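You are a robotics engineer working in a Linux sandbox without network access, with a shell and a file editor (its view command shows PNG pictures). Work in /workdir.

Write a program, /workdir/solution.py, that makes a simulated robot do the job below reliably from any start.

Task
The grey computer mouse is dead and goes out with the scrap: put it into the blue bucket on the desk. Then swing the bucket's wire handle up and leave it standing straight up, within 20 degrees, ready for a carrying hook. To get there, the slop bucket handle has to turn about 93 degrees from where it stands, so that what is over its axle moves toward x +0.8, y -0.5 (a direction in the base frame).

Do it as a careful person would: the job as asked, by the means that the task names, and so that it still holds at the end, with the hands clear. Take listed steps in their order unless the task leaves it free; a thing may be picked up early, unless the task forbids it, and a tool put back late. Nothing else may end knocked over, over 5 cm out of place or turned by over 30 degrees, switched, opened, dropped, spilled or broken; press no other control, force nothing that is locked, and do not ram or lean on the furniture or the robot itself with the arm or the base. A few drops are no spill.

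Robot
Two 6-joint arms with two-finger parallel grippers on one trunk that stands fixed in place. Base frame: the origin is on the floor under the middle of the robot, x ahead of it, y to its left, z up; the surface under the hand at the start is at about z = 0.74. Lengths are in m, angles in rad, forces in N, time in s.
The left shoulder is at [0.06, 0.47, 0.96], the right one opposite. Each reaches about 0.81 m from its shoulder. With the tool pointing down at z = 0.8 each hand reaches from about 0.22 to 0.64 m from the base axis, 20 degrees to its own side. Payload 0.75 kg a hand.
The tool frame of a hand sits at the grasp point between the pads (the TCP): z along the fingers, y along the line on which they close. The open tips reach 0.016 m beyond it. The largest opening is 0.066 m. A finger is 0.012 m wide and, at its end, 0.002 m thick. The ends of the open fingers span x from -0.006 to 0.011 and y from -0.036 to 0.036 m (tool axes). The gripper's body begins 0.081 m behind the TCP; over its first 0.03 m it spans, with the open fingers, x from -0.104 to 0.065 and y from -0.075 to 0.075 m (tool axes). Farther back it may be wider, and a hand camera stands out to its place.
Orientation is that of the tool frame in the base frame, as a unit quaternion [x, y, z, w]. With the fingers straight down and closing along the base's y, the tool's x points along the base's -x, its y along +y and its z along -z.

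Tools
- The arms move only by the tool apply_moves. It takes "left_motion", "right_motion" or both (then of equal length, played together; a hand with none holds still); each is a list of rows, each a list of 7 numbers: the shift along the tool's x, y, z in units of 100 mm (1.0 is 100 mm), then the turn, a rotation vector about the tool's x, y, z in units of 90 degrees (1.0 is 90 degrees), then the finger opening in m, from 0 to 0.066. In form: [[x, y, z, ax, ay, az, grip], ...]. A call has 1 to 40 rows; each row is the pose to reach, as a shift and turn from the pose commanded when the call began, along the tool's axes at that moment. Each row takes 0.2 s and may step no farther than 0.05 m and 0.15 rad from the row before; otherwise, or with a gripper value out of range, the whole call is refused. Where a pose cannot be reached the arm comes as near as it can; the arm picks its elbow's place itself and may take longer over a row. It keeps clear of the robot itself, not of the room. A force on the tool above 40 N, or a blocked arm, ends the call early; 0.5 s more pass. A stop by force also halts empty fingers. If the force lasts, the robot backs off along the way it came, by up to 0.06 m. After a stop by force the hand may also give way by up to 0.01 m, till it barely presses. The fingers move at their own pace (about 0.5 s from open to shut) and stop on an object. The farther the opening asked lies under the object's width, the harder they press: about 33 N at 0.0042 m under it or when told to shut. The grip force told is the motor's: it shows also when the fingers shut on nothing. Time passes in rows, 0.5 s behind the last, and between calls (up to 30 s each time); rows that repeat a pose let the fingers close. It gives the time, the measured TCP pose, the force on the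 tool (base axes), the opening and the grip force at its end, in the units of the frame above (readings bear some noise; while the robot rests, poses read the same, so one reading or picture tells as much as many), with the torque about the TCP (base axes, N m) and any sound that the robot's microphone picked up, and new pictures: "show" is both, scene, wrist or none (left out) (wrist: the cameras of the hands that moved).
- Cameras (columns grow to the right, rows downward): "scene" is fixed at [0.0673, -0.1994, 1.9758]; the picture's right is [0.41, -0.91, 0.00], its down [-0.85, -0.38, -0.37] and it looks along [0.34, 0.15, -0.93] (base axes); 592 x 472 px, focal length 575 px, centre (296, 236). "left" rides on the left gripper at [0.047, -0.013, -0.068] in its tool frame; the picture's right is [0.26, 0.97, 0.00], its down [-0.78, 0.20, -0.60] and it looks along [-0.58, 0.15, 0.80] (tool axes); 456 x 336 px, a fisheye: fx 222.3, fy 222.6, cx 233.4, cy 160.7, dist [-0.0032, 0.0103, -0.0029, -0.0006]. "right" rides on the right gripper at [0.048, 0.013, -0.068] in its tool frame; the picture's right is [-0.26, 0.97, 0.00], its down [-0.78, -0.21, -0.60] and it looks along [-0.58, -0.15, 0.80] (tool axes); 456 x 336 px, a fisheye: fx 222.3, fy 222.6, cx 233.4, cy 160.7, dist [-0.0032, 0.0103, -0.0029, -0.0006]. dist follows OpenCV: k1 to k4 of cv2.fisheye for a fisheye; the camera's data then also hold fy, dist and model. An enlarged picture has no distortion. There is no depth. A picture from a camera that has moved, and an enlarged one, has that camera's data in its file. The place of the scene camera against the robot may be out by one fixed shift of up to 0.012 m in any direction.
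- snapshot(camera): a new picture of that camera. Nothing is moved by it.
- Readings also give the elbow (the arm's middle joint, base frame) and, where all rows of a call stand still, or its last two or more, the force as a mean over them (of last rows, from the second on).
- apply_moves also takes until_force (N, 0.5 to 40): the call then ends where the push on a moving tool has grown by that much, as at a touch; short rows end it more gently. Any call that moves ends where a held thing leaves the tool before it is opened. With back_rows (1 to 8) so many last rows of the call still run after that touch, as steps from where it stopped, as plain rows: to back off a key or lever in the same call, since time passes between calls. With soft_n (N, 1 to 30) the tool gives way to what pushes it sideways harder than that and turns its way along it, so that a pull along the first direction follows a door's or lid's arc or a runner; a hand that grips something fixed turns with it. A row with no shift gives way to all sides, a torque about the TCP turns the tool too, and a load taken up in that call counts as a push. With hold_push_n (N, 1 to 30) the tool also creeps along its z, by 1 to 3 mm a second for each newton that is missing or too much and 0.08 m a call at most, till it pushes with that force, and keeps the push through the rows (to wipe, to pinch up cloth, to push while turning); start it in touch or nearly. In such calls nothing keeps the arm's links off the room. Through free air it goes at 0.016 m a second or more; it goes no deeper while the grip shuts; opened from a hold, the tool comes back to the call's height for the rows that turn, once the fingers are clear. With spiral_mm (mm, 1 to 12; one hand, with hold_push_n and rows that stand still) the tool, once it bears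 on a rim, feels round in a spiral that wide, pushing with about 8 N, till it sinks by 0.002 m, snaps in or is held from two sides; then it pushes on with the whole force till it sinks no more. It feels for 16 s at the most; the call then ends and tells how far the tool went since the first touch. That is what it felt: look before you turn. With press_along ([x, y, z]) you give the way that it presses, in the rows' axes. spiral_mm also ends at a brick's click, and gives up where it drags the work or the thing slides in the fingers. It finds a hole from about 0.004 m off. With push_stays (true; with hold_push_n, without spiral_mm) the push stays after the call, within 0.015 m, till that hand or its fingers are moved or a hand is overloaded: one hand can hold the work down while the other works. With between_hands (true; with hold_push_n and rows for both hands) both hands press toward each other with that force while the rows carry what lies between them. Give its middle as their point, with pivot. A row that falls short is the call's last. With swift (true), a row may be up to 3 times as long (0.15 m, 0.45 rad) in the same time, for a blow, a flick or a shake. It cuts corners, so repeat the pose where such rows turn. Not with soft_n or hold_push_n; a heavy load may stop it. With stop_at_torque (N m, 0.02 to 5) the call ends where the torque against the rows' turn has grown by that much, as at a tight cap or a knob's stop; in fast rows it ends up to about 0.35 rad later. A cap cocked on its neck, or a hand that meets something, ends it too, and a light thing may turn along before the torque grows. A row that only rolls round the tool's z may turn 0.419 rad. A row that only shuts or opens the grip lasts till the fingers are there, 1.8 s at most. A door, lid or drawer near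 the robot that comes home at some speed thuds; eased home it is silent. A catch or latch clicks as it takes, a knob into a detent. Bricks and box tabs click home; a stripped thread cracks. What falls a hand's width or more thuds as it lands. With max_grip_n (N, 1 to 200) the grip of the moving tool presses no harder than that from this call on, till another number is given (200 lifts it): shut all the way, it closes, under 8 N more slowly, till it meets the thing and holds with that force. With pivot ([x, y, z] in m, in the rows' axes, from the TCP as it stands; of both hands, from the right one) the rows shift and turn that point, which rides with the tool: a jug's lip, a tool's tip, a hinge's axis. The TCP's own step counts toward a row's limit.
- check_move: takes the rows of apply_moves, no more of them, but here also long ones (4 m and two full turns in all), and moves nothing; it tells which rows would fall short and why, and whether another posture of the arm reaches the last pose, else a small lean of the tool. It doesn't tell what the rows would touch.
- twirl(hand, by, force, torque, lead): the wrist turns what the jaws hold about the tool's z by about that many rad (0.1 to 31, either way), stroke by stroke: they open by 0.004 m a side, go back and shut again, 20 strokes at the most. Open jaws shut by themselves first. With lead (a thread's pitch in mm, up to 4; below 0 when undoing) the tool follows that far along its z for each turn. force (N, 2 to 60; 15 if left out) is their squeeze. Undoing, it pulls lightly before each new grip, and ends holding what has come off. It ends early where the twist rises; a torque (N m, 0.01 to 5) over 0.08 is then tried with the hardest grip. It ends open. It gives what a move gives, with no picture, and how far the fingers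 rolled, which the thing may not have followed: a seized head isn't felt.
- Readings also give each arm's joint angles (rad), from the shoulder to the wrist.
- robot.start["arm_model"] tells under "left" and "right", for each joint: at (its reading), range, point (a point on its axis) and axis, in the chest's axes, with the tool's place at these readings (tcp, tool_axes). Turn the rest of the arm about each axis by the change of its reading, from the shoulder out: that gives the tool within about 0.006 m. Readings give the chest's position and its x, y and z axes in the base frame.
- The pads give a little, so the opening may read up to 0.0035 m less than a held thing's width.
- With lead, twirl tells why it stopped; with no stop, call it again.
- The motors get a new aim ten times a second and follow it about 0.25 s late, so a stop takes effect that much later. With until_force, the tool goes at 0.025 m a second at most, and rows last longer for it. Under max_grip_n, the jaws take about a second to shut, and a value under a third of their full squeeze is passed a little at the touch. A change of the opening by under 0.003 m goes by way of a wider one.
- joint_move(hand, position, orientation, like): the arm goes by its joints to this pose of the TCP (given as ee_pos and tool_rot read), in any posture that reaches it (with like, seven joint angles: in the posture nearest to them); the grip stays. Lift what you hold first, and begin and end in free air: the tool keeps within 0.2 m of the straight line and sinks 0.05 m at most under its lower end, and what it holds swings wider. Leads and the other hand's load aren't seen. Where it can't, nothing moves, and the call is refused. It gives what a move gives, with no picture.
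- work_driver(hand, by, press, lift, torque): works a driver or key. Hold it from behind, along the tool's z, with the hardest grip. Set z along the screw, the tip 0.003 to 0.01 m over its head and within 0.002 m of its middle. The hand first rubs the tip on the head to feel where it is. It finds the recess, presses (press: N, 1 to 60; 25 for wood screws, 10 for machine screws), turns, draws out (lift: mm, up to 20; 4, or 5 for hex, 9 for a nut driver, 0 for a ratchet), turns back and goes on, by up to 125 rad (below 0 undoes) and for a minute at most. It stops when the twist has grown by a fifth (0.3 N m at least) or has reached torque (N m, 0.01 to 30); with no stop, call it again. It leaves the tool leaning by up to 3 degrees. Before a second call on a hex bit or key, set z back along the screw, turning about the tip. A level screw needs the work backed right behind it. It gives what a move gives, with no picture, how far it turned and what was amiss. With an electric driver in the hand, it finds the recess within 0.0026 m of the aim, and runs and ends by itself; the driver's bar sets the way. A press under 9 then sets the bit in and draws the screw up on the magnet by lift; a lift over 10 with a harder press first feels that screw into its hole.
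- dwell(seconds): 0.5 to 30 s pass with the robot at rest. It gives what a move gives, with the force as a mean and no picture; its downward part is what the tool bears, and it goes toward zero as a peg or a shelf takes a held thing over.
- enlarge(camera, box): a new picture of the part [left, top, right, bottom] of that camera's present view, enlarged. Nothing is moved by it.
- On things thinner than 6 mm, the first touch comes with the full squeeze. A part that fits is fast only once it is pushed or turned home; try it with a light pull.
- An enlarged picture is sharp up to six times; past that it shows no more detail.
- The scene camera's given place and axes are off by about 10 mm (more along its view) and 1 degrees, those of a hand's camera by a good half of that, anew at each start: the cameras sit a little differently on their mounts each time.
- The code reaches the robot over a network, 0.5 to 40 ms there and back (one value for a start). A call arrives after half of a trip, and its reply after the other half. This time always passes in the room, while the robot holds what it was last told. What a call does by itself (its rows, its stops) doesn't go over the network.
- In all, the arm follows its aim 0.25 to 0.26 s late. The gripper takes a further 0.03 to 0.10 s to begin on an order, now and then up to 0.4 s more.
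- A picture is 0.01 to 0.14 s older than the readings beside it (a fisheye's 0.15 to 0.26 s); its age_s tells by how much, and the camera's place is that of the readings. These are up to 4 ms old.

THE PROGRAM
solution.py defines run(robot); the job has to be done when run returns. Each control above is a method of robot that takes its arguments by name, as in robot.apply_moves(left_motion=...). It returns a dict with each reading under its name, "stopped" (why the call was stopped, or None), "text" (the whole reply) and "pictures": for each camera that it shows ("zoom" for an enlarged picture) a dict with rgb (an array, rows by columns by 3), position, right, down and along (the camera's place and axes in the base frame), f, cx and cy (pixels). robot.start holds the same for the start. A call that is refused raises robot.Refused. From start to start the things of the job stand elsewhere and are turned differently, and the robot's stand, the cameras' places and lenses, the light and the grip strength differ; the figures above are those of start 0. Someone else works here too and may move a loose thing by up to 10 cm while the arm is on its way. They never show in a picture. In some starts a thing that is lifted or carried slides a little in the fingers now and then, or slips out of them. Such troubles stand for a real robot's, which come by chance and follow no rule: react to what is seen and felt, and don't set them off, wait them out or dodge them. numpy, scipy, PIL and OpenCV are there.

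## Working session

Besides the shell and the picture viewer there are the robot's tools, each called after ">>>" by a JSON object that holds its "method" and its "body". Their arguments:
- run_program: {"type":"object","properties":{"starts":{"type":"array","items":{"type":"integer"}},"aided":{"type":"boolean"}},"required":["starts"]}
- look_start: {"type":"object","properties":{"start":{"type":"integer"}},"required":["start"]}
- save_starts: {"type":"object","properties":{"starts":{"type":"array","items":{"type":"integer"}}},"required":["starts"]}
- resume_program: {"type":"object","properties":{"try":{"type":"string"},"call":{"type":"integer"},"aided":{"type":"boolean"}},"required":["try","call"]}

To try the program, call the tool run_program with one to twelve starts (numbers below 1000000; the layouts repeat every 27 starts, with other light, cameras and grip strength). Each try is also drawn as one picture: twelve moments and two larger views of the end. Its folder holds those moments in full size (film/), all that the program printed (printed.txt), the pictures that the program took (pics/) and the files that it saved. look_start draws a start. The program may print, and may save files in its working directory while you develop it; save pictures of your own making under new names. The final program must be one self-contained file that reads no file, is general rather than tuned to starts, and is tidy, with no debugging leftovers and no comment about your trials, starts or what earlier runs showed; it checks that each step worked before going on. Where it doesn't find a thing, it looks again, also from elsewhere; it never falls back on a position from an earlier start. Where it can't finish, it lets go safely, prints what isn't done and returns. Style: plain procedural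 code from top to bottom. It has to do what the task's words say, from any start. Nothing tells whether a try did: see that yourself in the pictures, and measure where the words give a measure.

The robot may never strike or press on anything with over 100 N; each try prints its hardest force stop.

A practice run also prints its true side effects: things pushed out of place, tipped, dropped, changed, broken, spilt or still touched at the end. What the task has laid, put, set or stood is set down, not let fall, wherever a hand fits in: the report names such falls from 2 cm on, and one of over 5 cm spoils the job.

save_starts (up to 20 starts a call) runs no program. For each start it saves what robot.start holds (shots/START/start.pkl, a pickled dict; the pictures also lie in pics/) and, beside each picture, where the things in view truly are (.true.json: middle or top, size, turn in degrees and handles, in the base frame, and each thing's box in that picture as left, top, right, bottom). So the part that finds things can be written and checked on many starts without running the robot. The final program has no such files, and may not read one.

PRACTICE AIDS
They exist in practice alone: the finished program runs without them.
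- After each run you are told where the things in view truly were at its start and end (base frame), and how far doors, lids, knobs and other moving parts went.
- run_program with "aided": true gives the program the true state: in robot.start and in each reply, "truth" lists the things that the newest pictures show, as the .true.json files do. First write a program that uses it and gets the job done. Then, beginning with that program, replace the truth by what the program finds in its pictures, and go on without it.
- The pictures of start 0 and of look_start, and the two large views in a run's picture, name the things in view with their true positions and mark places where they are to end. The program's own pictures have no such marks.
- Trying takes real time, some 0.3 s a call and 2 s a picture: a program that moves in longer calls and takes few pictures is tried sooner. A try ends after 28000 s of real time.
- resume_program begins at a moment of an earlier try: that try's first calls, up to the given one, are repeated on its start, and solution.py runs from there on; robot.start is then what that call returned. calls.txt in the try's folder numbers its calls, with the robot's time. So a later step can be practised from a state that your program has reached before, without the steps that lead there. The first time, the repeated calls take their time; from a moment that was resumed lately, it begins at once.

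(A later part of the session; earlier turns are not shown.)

```bash
cd /workdir && cat dev/parts/45_find.py dev/parts/50_job.py
```

```text
# ---------------------------------------------------------------- getting about and searching

NEAR, LEG = 0.11, 0.15    # a gap that a shifted bucket could close, and how far the hand goes there between two looks


def bucket_moved(world):
    """Tells whether the bucket is seen to stand elsewhere than was thought."""
    before = frame(world, "bucket")[0]
    return see_bucket(world, look(world, "scene")) and np.linalg.norm(frame(world, "bucket")[0] - before) > 0.015


def follow(world, hand, path):
    """Take an arm through these postures; near the bucket it goes leg by leg, with a look before each."""
    load = load_of(world, hand)
    while len(path):
        points, radii = arm_balls(hand, np.vstack([joints(world, hand), path]), OPEN, load)
        near = (bucket_distance(world, points[1:]) - radii).min(1) < NEAR
        far = np.linalg.norm(points[1:, -1] - points[0, -1], axis=1) > LEG
        count = max(np.argmax(np.r_[(near & far)[:-3], False, False, False, True]), 1)
        if not drive(world, hand, path[:count], 0.02 if load else 0.03):
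            return False
        path = path[count:]
        if len(path) and bucket_moved(world):
            return False
    return True


def travel(world, hand, goal):
    """Take an arm to a posture through free air."""
    if clearance(world, hand, goal[None], load_of(world, hand))[0] < 0:
        return False
    routes = (route(world, hand, goal, margin) for margin in (0.04, 0.025, 0.012))
    path = next((path for path in routes if path is not None), None)
    return path is not None and follow(world, hand, path)


def park(world, hand):
    """Take an arm out of the way and out of the scene camera's view of the desk."""
    for _ in range(3):
        if np.abs(joints(world, hand) - PARKED[hand]).max() < 0.15 or travel(world, hand, PARKED[hand]):
            return
    raise Unfinished(f"the {hand} arm finds no free way back")


def peer(world, point):
    """A picture of a place from the hand that can look at it best, or None."""
    worth, hand, q = plan_lookout(world, point)
    if worth < 0.01:
        return None
    park(world, other_hand(hand))
    return look(world, hand) if travel(world, hand, q) else None


def find_desk(world):
    states = guessed(world, "desk", grid([0.0], np.arange(-0.3, 0.41, 0.1)))
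    if not any(spot(world, look(world, camera), "desk", states, 0.1, world["cover"]) for camera in CAMERAS):
        raise Unfinished("the desk is not to be seen")


def find_bucket(world):
    """Find the bucket anywhere on the desk."""
    states = guessed(world, "bucket", grid([0.42], np.arange(-0.6, 0.61, 0.1), [world["state"][SLOT["bucket"]][2]]))
    loose = loosened(world["cover"], "bucket", [0.3, 0.3, 0])
    if not any(spot(world, look(world, camera), "bucket", states, 0.15, loose) for camera in CAMERAS):
        raise Unfinished("the bucket is not to be seen")


def find_handle(world, lifts):
    """Find how the bucket is turned and at which of these lifts its handle is."""
    for _ in range(2):
        picture = look(world, "scene", frame(world, "handle")[0], 0.2)
        if see_bucket(world, picture) and see_turn(world, picture, lifts):
            return
    axle, axes = frame(world, "handle")
    for side in turn(2, np.radians([0, 180, 90, -90])):
        picture = peer(world, axle + 1.1 * WIRE_RADIUS * side @ axes[:, 0])
        if picture is not None and see_bucket(world, picture, close=True) and see_handle(world, picture, lifts):
            return
    raise Unfinished("the bucket's handle is not to be seen")


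def expect_mouse(world, place):
    assume(world, "mouse", [*(place * [1, 1, 0] + MOUSE_SEAT * UP + PINCH), 0, 0, 0], DOUBT["mouse"])
    return frame(world, "mouse")[0] + 0.02 * UP


def find_mouse(world):
    """Search the desk for the mouse, part by part; failing that, look with a hand into the bucket and wherever else it may hide."""
    last, bucket = frame(world, "mouse")[0], frame(world, "bucket")[0]
    parts = frame(world, "desk")[0] + grid([0.45], np.arange(-0.5, 0.51, 0.2), [0.0])
    parts = sorted(parts, key=lambda place: np.linalg.norm(place - last))
    for place in parts:
        picture = look(world, "scene", expect_mouse(world, place), 0.22)
        for quality, state, _ in fits(world, picture, "mouse", mouse_states(world, [0.0, -0.12, 0.12]), 0.07, world["cover"], 12)[:1]:
            world["state"][SLOT["mouse"]] = state[SLOT["mouse"]]
            if quality > 0.3 and see_mouse(world, look(world, "scene", frame(world, "mouse")[0], 0.12), 0.0):
                return
    for place in [last, bucket, *(bucket + 0.19 * heading(np.radians([-90, 90]))), *parts]:
        middle = expect_mouse(world, place)
        picture = peer(world, middle) if may_lie(world, world["state"]) else None
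        if picture is not None and see_mouse(world, picture, 0.0):
            return
    raise Unfinished("the mouse is not to be seen")


def survey(world, lifts=LYING):
    """With the arms out of the way, see how the bucket stands."""
    find_bucket(world)
    for hand in HANDS:
        park(world, hand)
    find_handle(world, lifts)


# ---------------------------------------------------------------- the mouse

def lying(world):
    """The mouse's pose, set level."""
    origin, axes = frame(world, "mouse")
    level = turn(2, bearing(axes[:, 0]))
    return origin + (axes - level) @ PINCH, level


def pass_mouse(world, holder, pose, doubt):
    """Note that the mouse, at this pose, now moves with that hand, or with none."""
    world["holder"] = holder
    origin, axes = chain(inverse(frame(world, holder)), pose) if holder else pose
    assume(world, "mouse", [*(origin + axes @ PINCH), *Rotation.from_matrix(axes).as_euler("ZXY")], doubt)


def release(world, hand, seat):
    """Open the fingers over a surface of this height."""
    origin, axes = lying(world)
    fingers(world, hand, OPEN)
    pass_mouse(world, None, (origin * [1, 1, 0] + seat * UP, axes), SHIFTED["mouse"])
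    world["mouse seen"] = False


def holding(world, hand):
    """Tells whether the mouse is still between the fingers; if not, they open."""
    if world[hand]["width"] < 0.025:
        print("The mouse has slipped from the fingers.")
        release(world, hand, MOUSE_SEAT)
    return world["holder"] == hand


def pinch_room(world, hand, tilt, side):
    return np.nan_to_num(pinch_worth(world, hand, lying(world), np.array([tilt]), np.array([side]))[0], nan=-1.0)


def pick(world, hand, tilt, side):
    """Come to the mouse in stages, looking at each, and lift it by its buttons. Tells whether it is held."""
    def target(by):
        return backed(chain(lying(world), hold(tilt, side)), by)

    least = min(pinch_room(world, hand, tilt, side), 0.02) - 0.008
    if not travel(world, hand, posture(hand, *target(STAND_OFF))) or bucket_moved(world):
        world["mouse seen"] = False
        return False
    for here, there in ((STAND_OFF, 0.035), (0.035, 0.0), (0.0, 0.0)):
        seen = see_mouse(world, look(world, hand))
        off = np.linalg.norm(target(here)[0] - frame(world, hand)[0])
        if not seen or pinch_room(world, hand, tilt, side) < least or off > 0.012 + here / 2:
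            back_off(world, hand, STAND_OFF - here)
            return False
        if (here or off > 0.003) and not glide(world, hand, [target(here), target(there)], 0.012, exact=not there):
            back_off(world, hand, 0.06)
            return False
    world["picked at"] = frame(world, hand)
    fingers(world, hand, 0.0)
    pass_mouse(world, hand, frame(world, "mouse"), [0.003, 0.004, 0.003, 0.08, 0.08, 0.08])
    position, axes = target(0.01)
    return holding(world, hand) and glide(world, hand, [(position + 0.02 * UP, axes)], 0.012) and holding(world, hand)


def set_down(world, hand, position, axes):
    """Lay the held mouse on the desk, with the tool at this pose, and see where it lies."""
    if not (travel(world, hand, posture(hand, position + 0.035 * UP, axes)) and holding(world, hand)):
        return
    glide(world, hand, [(position - PRESS * UP, axes)], 0.01)
    release(world, hand, MOUSE_SEAT)
    back_off(world, hand, STAND_OFF)
    see_mouse(world, look(world, hand))


def put_back(world):
    """Lay a mouse that is still held where it was taken from."""
    hand = world["holder"]
    for _ in range(3):
        if world["holder"] and holding(world, hand):
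            set_down(world, hand, *world["picked at"])
    if world["holder"]:
        raise Unfinished("there is no free way to lay the mouse down")


def shove(world, hand, v):
    """Push the mouse out of a tight spot with the fingertips."""
    above = shove_path(lying(world), v)[1][0]
    world["mouse seen"] = False
    park(world, other_hand(hand))
    if not travel(world, hand, posture(hand, *above)) or bucket_moved(world):
        return
    see_mouse(world, look(world, hand))
    moved, poses = shove_path(lying(world), v)
    if np.linalg.norm(poses[0][0] - above[0]) < 0.035:
        fingers(world, hand, 0.03)
        if not glide(world, hand, poses, 0.012):
            back_off(world, hand, 0.06)
        fingers(world, hand, OPEN)
        pass_mouse(world, None, moved, SHIFTED["mouse"])
        see_mouse(world, look(world, hand))


def hoist(world, hand):
    """Raise the held mouse, well inside the desk's edge, as far as there is room. Tells whether that went without trouble."""
    gap, path = plan_hoist(world, hand)
    return gap < ROOMY or (follow(world, hand, path[1:]) and not bucket_moved(world))


def over_bucket(world, hand):
    """Carry the held mouse over the rim. Gives the postures that lead from there to the floor, or None."""
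    for _ in range(6):
        picture = look(world, hand)
        if not holding(world, hand):
            return None
        see_load(world, picture)
        high = frame(world, hand)[0][2] > BUCKET_TOP
        if high and not see_bucket(world, picture):
            find_bucket(world)
        entries = (plan_entry(world, hand, bottom) for bottom in (-PRESS, 0.01, 0.025))
        path = next((path for gap, path in entries if gap > -0.015), None)
        if path is None:
            return None
        close = np.linalg.norm(tool_pose(hand, path[0])[0] - frame(world, hand)[0]) < 0.08
        if (high or hoist(world, hand)) and travel(world, hand, path[0]) and close:
            return path
    return None


def climb(world, hand, path, step):
    """Take a hand back up to the beginning of the path by which it went down."""
    above = np.sum(tool_pose(hand, path[1:])[0][:, 2] > frame(world, hand)[0][2] + 0.005)
    drive(world, hand, path[above::-1], step)


def lay_in_bucket(world, hand):
    """Lay the held mouse on the bucket's floor and see that it lies there."""
    path = over_bucket(world, hand)
    if path is None:
        return
    if drive(world, hand, path[:-2], 0.025):
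        drive(world, hand, path[-2:], 0.01)
    if holding(world, hand) and frame(world, hand)[0][2] < tool_pose(hand, path[-1])[0][2] + 0.03:
        release(world, hand, BUCKET_FLOOR)
        climb(world, hand, path[-6:], 0.015)
        see_mouse(world, look(world, hand))
    climb(world, hand, path, 0.025)


def in_bucket(world):
    return np.hypot(*within(world, "bucket", frame(world, "mouse")[0])[:2]) < FOOT_RADIUS - 0.015


def move_mouse(world):
    """Take the mouse one step on: out of a tight spot, into the reach of the arm at the bucket, or into the bucket."""
    hand, tilt, side, place = plan_pick(world)
    room = pinch_room(world, hand, tilt, side)
    push = plan_shove(world) if room < ROOMY else None
    if push:
        return shove(world, *push)
    if room < -0.015:
        raise Unfinished("the mouse lies where no hand can take it")
    park(world, other_hand(hand))
    if pick(world, hand, tilt, side):
        if place:
            set_down(world, hand, *chain(place, hold(tilt, side)))
        else:
            lay_in_bucket(world, hand)
    put_back(world)


def scrap_mouse(world):
    for _ in range(24):
        if not world["mouse seen"]:
            survey(world)
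            find_mouse(world)
        if in_bucket(world):
            return
        move_mouse(world)
    raise Unfinished("the mouse would not go into the bucket")


# ---------------------------------------------------------------- the handle

def lift_of(world):
    """How far the handle is raised from the side on which it lay."""
    lift = world["state"][SLOT["handle"]][0]
    return np.pi - lift if world["handle side"] else lift


def watch_handle(world, hand, degrees=()):
    """Measure bucket and handle with a hand's camera, else from above; the handle lies, or stands at about one of these lifts."""
    lifts = np.r_[LYING[0], np.radians(degrees)]
    for camera, around in ((hand, None), ("scene", frame(world, "handle")[0])):
        picture = look(world, camera, around, 0.2)
        world["cover"] = loosened(loosened(world["cover"], "bucket", [0.003, 0.003, 0.02]), "handle", [0.2 * (len(degrees) > 1)])
        see_bucket(world, picture, close=camera == hand)
        if see_handle(world, picture, np.pi - lifts if world["handle side"] else lifts):
            return True
    return False


def scoop(world, hand, stance, deeper):
    """Slip a fingertip under the lying handle and lift it past the rim. Tells whether the handle came along."""
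    def pose(rise, by=0.0):
        return backed(scoop_pose(world, stance, rise, deeper), by)

    if not travel(world, hand, posture(hand, *pose(0.0, STAND_OFF))) or bucket_moved(world) or not watch_handle(world, hand):
        return False
    if np.linalg.norm(pose(0.0, STAND_OFF)[0] - frame(world, hand)[0]) > 0.045:
        return False
    lifted = (glide(world, hand, [pose(0.0, 0.04), pose(0.0)], 0.012, exact=True) and watch_handle(world, hand, [2])
              and glide(world, hand, [pose(0.0)], exact=True) and glide(world, hand, [pose(0.8), pose(1.0)], 0.008)
              and watch_handle(world, hand, range(2, 35, 5)) and lift_of(world) > np.radians(8))
    if not lifted:
        back_off(world, hand, 0.06)
    return lifted


def sweep(world, hand, low, high):
    """Push the handle most of the way up, in stages. Tells whether it came along and the bucket stayed."""
    stood = frame(world, "bucket")[0]
    poses = [sweep_pose(world, low, high, share) for share in np.linspace(0, 0.8, 8)]
    for stage, degrees in ((poses[:4], range(30, 80, 5)), (poses[4:], range(60, 100, 5))):
        if not (glide(world, hand, stage, 0.012) and watch_handle(world, hand, degrees)):
            return False
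        if lift_of(world) < np.radians(15) or np.linalg.norm(frame(world, "bucket")[0] - stood) > 0.03:
            return False
    return True


def true_up(world, hand, stance):
    """Nudge the handle with either finger till it stands upright."""
    for _ in range(6):
        short = np.pi / 2 - lift_of(world)
        if not np.radians(2.5) < abs(short) < np.radians(45):
            return
        now, then = (pushing_pose(world, lift_of(world) + share * short, stance, float(short < 0)) for share in (0.0, 0.85))
        miss = frame(world, hand)[0] - now[0]
        touching = np.linalg.norm(miss) < 0.02
        if not (glide(world, hand, [(then[0] + touching * miss, then[1])], 0.006) and watch_handle(world, hand, range(60, 121, 5))):
            return


def swing_handle(world, deeper):
    """Take the handle loosely between the open fingers, swing it up and let go of it."""
    world["handle side"] = np.pi * (world["state"][SLOT["handle"]][0] > np.pi / 2)
    worth, hand, low, high = plan_lift(world)
    if worth < -0.1:
        raise Unfinished("the handle lies where no hand can reach it")
    if not scoop(world, hand, low, deeper):
        return
    if sweep(world, hand, low, high):
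        true_up(world, hand, high)
    if lift_of(world) > np.radians(75):
        glide(world, hand, [pushing_pose(world, lift_of(world), high, 0.5)], 0.01)
    back_off(world, hand, 0.06)


def raise_handle(world):
    survey(world)
    for deeper in (0.0, 0.002, 0.004, 0.002, 0.006):
        swing_handle(world, deeper)
        survey(world, np.r_[LYING, STANDING])
        if abs(lift_of(world) - np.pi / 2) < np.radians(14):
            return
        print("The handle is not up yet.")
    raise Unfinished("the handle would not stay up")


# ---------------------------------------------------------------- the job

def new_world(robot):
    world = {"robot": robot, "state": np.zeros(ENDS[-1]), "cover": np.diag(np.concatenate(list(DOUBT.values())) ** 2),
             "holder": None, "mouse seen": False, "scene camera": camera_pose(robot.start["pictures"]["scene"]),
             **{hand: {"grip": OPEN, "lag": 0.085, "calibrated": False} for hand in HANDS}}
    note(world, robot.start)
    for hand in HANDS:
        rest(world, hand)
        world[hand + " camera"] = chain(inverse(frame(world, hand)), camera_pose(robot.start["pictures"][hand]))
    world["state"][SLOT["handle"]] = LYING[0]
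    return world


def give_up(world):
    """Lay down what is held and take the arms away, as far as that can be done."""
    try:
        put_back(world)
        for hand in HANDS:
            park(world, hand)
    except (Unfinished, world["robot"].Refused) as trouble:
        print(f"The arms are not parked ({trouble}).")


def run(robot):
    world = new_world(robot)
    to_do = ["put the mouse into the bucket", "stand the handle up"]
    try:
        find_desk(world)
        scrap_mouse(world)
        to_do.pop(0)
        raise_handle(world)
    except (Unfinished, robot.Refused) as trouble:
        give_up(world)
        print(f"Not done: {' and '.join(to_do)} ({trouble}).")
        return
    print("The mouse lies in the bucket and the handle stands upright.")
```

```bash
cd /workdir && cat dev/parts/20_room.py dev/parts/22_looks.py dev/parts/40_sight.py
```

```text
# ---------------------------------------------------------------- shapes of the room and the robot

DESK_TOP = 0.74
BEAM_FRONT, BEAM_TOP = 0.19, 0.835    # the beam that the arms stand on
RISER_FRONT = 0.597
# Furniture, measured from the desk's own origin, which is found in the scene picture: x, y and z ranges.
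FURNITURE = np.array([
    [[RISER_FRONT, 1.2], [-0.75, 0.75], [0.815, 0.842]],
    [[0.66, 1.2], [-0.7, 0.11], [0.0, 0.87]],        # monitor foot
    [[0.65, 0.8], [0.4, 0.56], [0.0, 0.95]],         # mug
    [[0.57, 1.2], [-0.75, 0.75], [1.3, 2.0]],        # overhead shelf
    [[0.5, 0.7], [-0.65, -0.35], [1.42, 1.48]],      # scanner flap
    [[0.345, 0.56], [0.385, 0.635], [0.0, 0.85]],    # computer
    [[0.19, 0.31], [0.385, 0.435], [0.0, 0.78]],     # card rack
    [[0.36, 1.0], [0.68, 1.0], [0.0, 1.05]],         # side frames
    [[0.36, 1.0], [-1.2, -0.68], [0.0, 1.05]],
    [[0.53, 1.0], [0.68, 1.0], [0.0, 2.0]],
    [[0.53, 1.0], [-1.0, -0.68], [0.0, 2.0]],
    [[0.47, 0.57], [-0.77, -0.6], [1.02, 1.23]],     # headphones
    [[0.335, 0.43], [-0.75, -0.64], [1.29, 1.37]],   # microphone
    [[0.36, 0.6], [-0.95, -0.72], [1.28, 1.7]],      # its mount and boom
])
SHELF_FRONT, SHELF_TOP = 0.6, 1.34
MONITOR_CENTRE, MONITOR_RADIUS, MONITOR_HALF = np.array([0.064, -0.232]), 0.72, 0.48
CUT_OUT = np.array([[0.298, 0.14], [0.291, 0.18], [0.275, 0.21], [0.25, 0.243], [0.21, 0.272], [0.19, 0.295]])

BUCKET_FLOOR, BUCKET_TOP, AXLE_HEIGHT = 0.747, 1.005, 0.985
FOOT_RADIUS, MOUTH_RADIUS, RIM_RADIUS, SPOUT_RADIUS = 0.102, 0.134, 0.139, 0.1485
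WIRE_RADIUS, WIRE_THICK, GRIP_HALF, GRIP_THICK = 0.146, 0.002, 0.044, 0.0095
LYING, STANDING = np.radians([-3, 183]), np.radians([82, 86, 90, 94, 98])    # the lifts at which the handle can rest

PINCH = np.array([0.041, 0.0, 0.022])     # where the pads meet the mouse's button block, in the mouse's axes
PAD = 0.003                               # how far beyond the TCP the pads take it
MOUSE_BALLS = np.array([[x, y, 0.018, 0.018] for x, y in
                        [(-0.042, 0.0), (-0.02, -0.022), (-0.02, 0.013), (0.01, -0.018), (0.01, 0.013), (0.042, 0.0)]])
LINK_BALLS = [
    np.array([[0, 0, z, 0.04] for z in (0.12, 0.18, 0.24, 0.3)] + [[0.06, 0, 0.3, 0.045]]),
    np.array([[0.04, 0, 0, 0.034], [0.075, 0, 0, 0.03]] + [[x, 0, 0, 0.021] for x in (0.1, 0.125, 0.15, 0.175)]),
    np.array([[x, y, 0, 0.026] for x in (-0.095, -0.07, -0.045) for y in (-0.01, 0.01)]),
    np.array([[x, 0, 0, 0.034] for x in (-0.005, 0.025, 0.055)]),
    np.array([[0, 0, -0.12, 0.03], [-0.045, 0, -0.12, 0.018]]
             + [[0, y, -0.093, 0.022] for y in (-0.06, -0.03, 0, 0.03, 0.06)]
             + [[x, y, z, r] for x, z, r in ((0.053, -0.077, 0.015), (-0.09, -0.103, 0.021), (-0.07, -0.112, 0.021))
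                for y in (-0.01, 0.01)]),
]
FINGER_BALLS = np.array([[-0.002, 0.009, -0.028, 0.013], [-0.015, 0.012, -0.055, 0.017], [0.006, 0.012, -0.055, 0.017],
                         [0.002, 0.002, 0.011, 0.005], [0.0, 0.005, -0.006, 0.009]])
LINK_ENDS = np.cumsum([len(balls) for balls in LINK_BALLS])


def arm_balls(hand, q, opening=OPEN, load=None):
    """Centres and radii of balls that fill the arm, its fingers and a held mouse at the postures q."""
    finger = FINGER_BALLS + [0, opening / 2, 0, 0]
    on_tool = [LINK_BALLS[4], finger, finger * [1, -1, 1, 1]]
    if load is not None:
        on_tool.append(np.column_stack([load[0] + MOUSE_BALLS[:, :3] @ load[1].T, MOUSE_BALLS[:, 3]]))
    balls = LINK_BALLS[:4] + [np.vstack(on_tool)]
    centres = [p[..., None, :] + b[:, :3] @ np.swapaxes(r, -1, -2) for (p, r), b in zip(links(hand, q), balls)]
    return np.concatenate(centres, -2), np.concatenate(balls)[:, 3]


# ---------------------------------------------------------------- how things look

def solid(points, shade, against=0):
    """A convex part. `against` is 1 if it is lighter than any background, -1 if darker, else 0."""
    hull = ConvexHull(points)
    edges = [(i, j, *np.delete(corners, k)) for i, corners in enumerate(hull.simplices)
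             for k, j in enumerate(hull.neighbors[i]) if i < j]
    edges = np.array(edges)
    return {"faces": np.unique(hull.equations.round(5), axis=0), "sides": hull.equations[edges[:, :2]],
            "ends": hull.points[edges[:, 2:]], "middle": hull.points.mean(0), "shade": shade, "against": against}


def ring(a, b, z, count=24, centre=(0.0, 0.0)):
    return heading(np.arange(count) * 2 * np.pi / count) * [a, b, 0] + [*centre, z]


def dome(centre, a, b, c):
    return np.vstack([ring(a * np.cos(t), b * np.cos(t), centre[2] + c * np.sin(t), 20, centre[:2])
                      for t in np.linspace(0, 1.4, 6)])


def prism(profile, y0, y1):
    return np.array([[x, y, z] for x, z in profile for y in (y0, y1)])


def strokes(corners, z):
    corners = np.column_stack([corners, np.full(len(corners), z)])
    return np.stack([corners[:-1], corners[1:]], 1)


BUTTON = [(0.002, 0.0305), (-0.0012, 0.0363), (0.02, 0.0348), (0.028, 0.0327), (0.0555, 0.019), (0.057, 0.0155), (0.0535, 0.0142)]
MOUSE_PARTS = [
    solid(np.vstack([ring(0.0582, 0.0313, z, 20, (-0.003, 0.0)) for z in (0.001, 0.0055)]), 0),
    solid(dome((-0.003, 0.0, 0.0057), 0.057, 0.03, 0.031), 2),
    solid(dome((-0.0117, -0.0153, 0.0025), 0.037, 0.024, 0.0215), 1),
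    solid(prism(BUTTON, 0.0036, 0.0205), 3),
    solid(prism(BUTTON, -0.0036, -0.0205), 3),
    solid(prism(ring(0.006, 0.006, 0, 10, (0.0265, 0.0298))[:, :2], -0.0032, 0.0032), 0, -1),
]
MOUSE_SKIN = np.unique(np.vstack([part["ends"][:, 0] for part in MOUSE_PARTS]), axis=0)
BUCKET_PARTS = [
    solid(np.vstack([ring(FOOT_RADIUS, FOOT_RADIUS, DESK_TOP, 36), ring(MOUTH_RADIUS, MOUTH_RADIUS, BUCKET_TOP - 0.006, 36)]), 1, 1),
    solid(np.vstack([np.vstack([ring(RIM_RADIUS, RIM_RADIUS, z, 48), ring(0.045, 0.045, z, 24, (0.045 - SPOUT_RADIUS, 0))])
                     for z in (BUCKET_TOP - 0.01, BUCKET_TOP - 0.002)]), 1, 1),
]
GRIP_PARTS = [solid(prism(ring(GRIP_THICK, GRIP_THICK, 0, 12, (WIRE_RADIUS, 0))[:, :2], -GRIP_HALF, GRIP_HALF), 1, 1)]
WIRE = strokes(WIRE_RADIUS * heading(np.linspace(-1.5, 1.5, 41))[:, :2], 0.0)
FINGER_TIP = np.array([[x, y, z] for x, z in ((0.008, 0.0138), (-0.003, 0.0166)) for y in (-0.0004, 0.0002)]
                      + [[x, y, -0.033] for x in (0.0188, -0.0147) for y in (0.002, 0.018)])
FINGER_ROOT = np.array([[x, y, z] for x, z in ((0.019, -0.03), (-0.014, -0.03), (0.026, -0.05), (0.022, -0.075), (-0.034, -0.075))
                        for y in (0.002, 0.026)])
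DESK_LINES = np.vstack([
    strokes(np.vstack([CUT_OUT[::-1] * [1, -1], CUT_OUT]), DESK_TOP),
    strokes([(0.77, -0.063), (0.684, 0.098), (0.665, 0.091), (0.798, -0.231), (0.665, -0.555), (0.684, -0.561), (0.77, -0.401)], 0.845),
    strokes(ring(0.032, 0.032, 0, 16, (0.238, -0.62))[:, :2], DESK_TOP),
    *[strokes(np.array([(0.172, 0.64), (0.188, 0.678), (0.23, 0.695), (0.55, 0.695)]) * [1, side], DESK_TOP) for side in (1, -1)],
    strokes([(0.19, 0.39), (0.307, 0.39), (0.307, 0.432), (0.19, 0.432)], 0.748),
])
# The size (m) of the details by which each thing is told.
GRAIN = {"mouse": 0.002, "bucket": 0.005, "handle": 0.003, "desk": 0.006, "left": 0.0008, "right": 0.0008}
# A thing that shows less of its outline than this counts for less.
IN_VIEW = {"mouse": 0.7, "bucket": 0.5, "handle": 0.5, "desk": 0.5, "left": 0.5, "right": 0.5}


def finger_parts(points, width):
    return [solid((points + [0, width / 2, 0]) * [1, side, 1], 0) for side in (1, -1)]


def parts_of(world, thing):
    if thing in HANDS:
        return finger_parts(FINGER_TIP, world[thing]["width"])
    return MOUSE_PARTS if thing == "mouse" else BUCKET_PARTS


def crossing(part, points, eye, margin=0.0):
    """Where the lines from the points (0) to the eye (1) enter and leave a part; NaN if they miss it."""
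    normals, offsets = part["faces"][:, :3], part["faces"][:, 3] - margin
    rate = (eye - points) @ normals.T + 1e-12
    at = -(points @ normals.T + offsets) / rate
    enter, leave = np.where(rate < 0, at, -np.inf).max(1), np.where(rate > 0, at, np.inf).min(1)
    return np.where(enter < leave, [enter, leave], np.nan)


def past_bucket(points, eye):
    """Which points, given in the bucket's frame, are neither hidden by it nor in line with its rim."""
    enter = np.array([crossing(part, points, eye)[0] for part in BUCKET_PARTS])
    level = points + (eye - points) * (BUCKET_TOP - 0.003 - points[:, 2:]) / (eye[2] - points[:, 2:] + 1e-9)
    off_rim = np.hypot(level[:, 0], level[:, 1]) - MOUTH_RADIUS
    inside = (np.hypot(points[:, 0], points[:, 1]) < FOOT_RADIUS) & (points[:, 2] < AXLE_HEIGHT)
    return np.where(inside, off_rim < 0, ~np.any((enter > 0) & (enter < 1), 0)) & (np.abs(off_rim) > 0.007)


def dotted(ends, spacing):
    """Points at even spacing on these strokes, and the strokes' directions there."""
    along = ends[:, 1] - ends[:, 0]
    run = np.r_[0, np.cumsum(np.linalg.norm(along, axis=1))]
    marks = np.arange(spacing / 2, run[-1], spacing)
    k = np.searchsorted(run, marks) - 1
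    return ends[k, 0] + unit(along[k]) * (marks - run[k])[:, None], unit(along[k])


def silhouette(parts, eye, spacing):
    """Rows of point, direction and contrast (1: lighter inside, -1: darker, 0: either) on the parts' visible outlines."""
    rows = []
    for part in parts:
        facing = part["sides"] @ np.r_[eye, 1] > 0
        points, along = dotted(part["ends"][facing[:, 0] != facing[:, 1]], spacing)
        along *= np.sign(np.sum(np.cross(along, points - eye) * (points - part["middle"]), 1))[:, None]
        contrast, depth, shown = np.full(len(points), part["against"]), np.full(len(points), -np.inf), np.ones(len(points), bool)
        for other in parts:
            if other is not part:
                leave = crossing(other, points, eye)[1]
                nearer = leave > depth
                depth[nearer], contrast[nearer] = leave[nearer], np.sign(part["shade"] - other["shade"])
                shown[nearer] = part["shade"] != other["shade"]
        rows.append(np.column_stack([points, along, contrast])[shown & (depth < 0)])
    return np.vstack(rows)


def handle_outline(eye, spacing):
    """The same for grip and wire; what is close to the eye gets up to four times as many rows."""
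    points, along = dotted(WIRE[np.abs(WIRE[:, :, 1]).min(1) > GRIP_HALF], spacing / 2)
    shown = ~(crossing(GRIP_PARTS[0], points, eye, WIRE_THICK)[1] > 0)
    points, along = points[shown], along[shown]
    aside = WIRE_THICK * unit(np.cross(along, points - eye))
    rows = np.vstack([np.column_stack([points + side * aside, side * along, np.zeros(len(points))]) for side in (1, -1)]
                     + [silhouette(GRIP_PARTS, eye, spacing / 4)])
    run = np.cumsum(np.clip(0.07 / np.linalg.norm(rows[:, :3] - eye, axis=1), 0.25, 1.0))
    return rows[np.diff(run // 1, prepend=0) > 0]


# ---------------------------------------------------------------- looking

# The share of its outline that a picture has to bear out before a thing counts as seen.
SURE = {"mouse": 0.39, "bucket": 0.3, "handle": 0.38, "desk": 0.33, "left": 0.48, "right": 0.48}
SHIFTED = {"mouse": [0.08, 0.08, 0.002, 3.0, 0.02, 0.02], "bucket": [0.08, 0.08, 0.05]}
SLID = [0.006, 0.002, 0.006, 0.06, 0.06, 0.5]
YAWS = np.radians(np.arange(-180, 180, 12))
CAMERAS = ("scene", "scene", "left", "right")    # in the order in which they are tried


def look(world, camera, around=None, span=0.0):
    """A picture with the robot at rest; from the scene camera, it can be enlarged to a span round a point."""
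    robot = world["robot"]
    note(world, robot.dwell(seconds=0.5))
    if around is None:
        picture = prepared(world, camera, robot.snapshot(camera=camera)["pictures"][camera])
        return picture if camera == "scene" else calibrated(world, picture)
    whole, eye = robot.start["pictures"]["scene"], frame(world, "scene camera")
    half = whole["f"] * span / np.linalg.norm(around - eye[0])
    centre = np.clip(pixels(whole, eye, around[None])[0], half, np.array(whole["rgb"].shape[1::-1]) - half)
    box = np.r_[centre - half, centre + half].round().astype(int).tolist()
    return prepared(world, camera, robot.enlarge(camera=camera, box=box)["pictures"]["zoom"])


def may_lie(world, state):
    """Tells whether the mouse can be where this state has it."""
    middle = frame(world, "mouse", state)[0] + 0.02 * UP
    return desk_under(world, middle) > -0.02 and min(furniture_distance(world, middle), bucket_distance(world, middle)) > 0.01


def fits(world, picture, thing, states, reach, cover, count):
    """The best fits of a thing near these states or where it is thought to be, as (quality, state, edges)."""
    finds = seek(world, picture, thing, states, reach)[:count] + seek(world, picture, thing, [world["state"]], 0.006)
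    found = (refine(world, picture, find, cover) for find in finds)
    return sorted((fit for fit in found if thing != "mouse" or may_lie(world, fit[1])), key=lambda fit: -fit[0])


def spot(world, picture, thing, states, reach, loose, count=3, credit=0.0):
    """Take a thing into the belief if the picture shows it near these states. Tells whether it does.

    A fit that lies where the thing was expected may be poorer by `credit`."""
    expected = frame(world, thing)
    for quality, state, edges in fits(world, picture, thing, states, reach, loose, count):
        shift, turned = chain(inverse(expected), frame(world, thing, state))
        if quality + credit * (np.linalg.norm(shift) < 0.03 and np.linalg.norm(rotvec(turned)) < 0.2) > SURE[thing]:
            believe(world, picture, [edges], state, loose)
            return True
    return False


def varied(world, name, *steps):
    """States like the believed one, with one unknown changed by every combination of these steps."""
    return guessed(world, name, world["state"][SLOT[name]] + grid(*steps))


def calibrated(world, picture):
    """Find how a hand's camera sits on its mount, from the open fingers' outlines against the lighter of two backgrounds."""
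    hand, steps = picture["camera"], [-0.005, 0.0, 0.005]
    if world[hand]["calibrated"] or world[hand]["width"] < OPEN - 0.003:
        return picture
    both = dict(picture, rgb=np.maximum(picture["rgb"], world["robot"].start["pictures"][hand]["rgb"]))
    mounts = varied(world, hand + " camera", steps, steps, np.linspace(-0.018, 0.018, 13), [0], [0], [0])
    world[hand]["calibrated"] = spot(world, both, hand, mounts, 0.008, world["cover"], 20)
    return prepared(world, hand, picture)


def support(world, picture, things, states):
    """How well the picture bears out the outlines of these things, for each of these states."""
    scores = np.zeros(len(states))
    for thing in things:
        gradient = slopes(picture, thing, 1.0)
        for k, state in enumerate(states):
            edges = outline(world, picture, thing, state)
            if len(edges["at"]):
                scores[k] += np.sum(borne(match(gradient, edges, 0.0015 * edges["scale"])) - 0.3)
    return scores


def mouse_states(world, steps):
    """States with the mouse turned every way about its middle, and that shifted by these steps."""
    v = grid(steps, steps, [0], YAWS)
    pinches = frame(world, "mouse")[0] + v[:, :3] + turn(2, v[:, 3]) @ PINCH
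    return guessed(world, "mouse", np.column_stack([pinches, v[:, 3], np.zeros((len(v), 2))]))


def see_mouse(world, picture, credit=0.1):
    """Find the mouse near where it is thought to lie, however it is turned."""
    loose = loosened(world["cover"], "mouse", SHIFTED["mouse"])
    spreads = [[0.0]] if picture["camera"] == "scene" else [[0.0], [0.0, -0.045, 0.045, -0.09, 0.09]]
    world["mouse seen"] = any(spot(world, picture, "mouse", mouse_states(world, steps), 0.05, loose, 4 * len(steps), credit)
                              for steps in spreads)
    return world["mouse seen"]


def see_load(world, picture):
    """Measure how the mouse sits between the fingers."""
    world["cover"] = loosened(world["cover"], "mouse", 0.3 * np.array(SLID))
    pivoted = varied(world, "mouse", [0], [0], [0], [0], [0], np.radians(np.arange(-20, 61, 8)) * -1)
    return spot(world, picture, "mouse", pivoted, 0.012, loosened(world["cover"], "mouse", SLID), 4, 0.1)


def see_bucket(world, picture, close=False):
    """Find the bucket near where it is thought to stand. From close by, too little of it shows to tell that it was moved."""
    if close:
        return spot(world, picture, "bucket", [world["state"]], 0.025, loosened(world["cover"], "bucket", [0.006, 0.006, 0]))
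    steps = [0.0, -0.06, 0.06]
    return spot(world, picture, "bucket", varied(world, "bucket", steps, steps, [0]), 0.05,
                loosened(world["cover"], "bucket", SHIFTED["bucket"]), 4)


def handle_states(world, lifts, turns):
    """States with the handle at each of these lifts and the bucket turned on by each of these angles."""
    states = np.repeat(varied(world, "bucket", [0], [0], turns), len(lifts), axis=0)
    states[:, SLOT["handle"]] = grid(turns, lifts)[:, 1:]
    return states


def see_handle(world, picture, lifts):
    """Find the handle at one of these lifts, if need be on a bucket that has turned a little."""
    for turns in ([0.0], [-0.3, -0.2, -0.1, 0.1, 0.2, 0.3]):
        loose = loosened(loosened(world["cover"], "handle", [1.0]), "bucket", [0, 0, max(turns)])
        if spot(world, picture, "handle", handle_states(world, lifts, turns), 0.012, loose, 4):
            return True
    return False


def see_turn(world, picture, lifts):
    """Find from spout and handle how the bucket is turned, with the handle at one of these lifts. Tells whether that is sure."""
    states = handle_states(world, lifts, np.radians(np.arange(-180, 180, 4)))
    scores = support(world, picture, ["bucket", "handle"], states)
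    world["state"] = states[np.argmax(scores)]
    world["cover"] = loosened(loosened(world["cover"], "bucket", [0, 0, 0.1]), "handle", [0.02])
    rivals = frame(world, "handle", states)[1][..., 0] @ frame(world, "handle")[1][:, 0] < np.cos(0.4)
    return see_handle(world, picture, world["state"][SLOT["handle"]]) or scores.max() > scores[rivals].max() + 5
```

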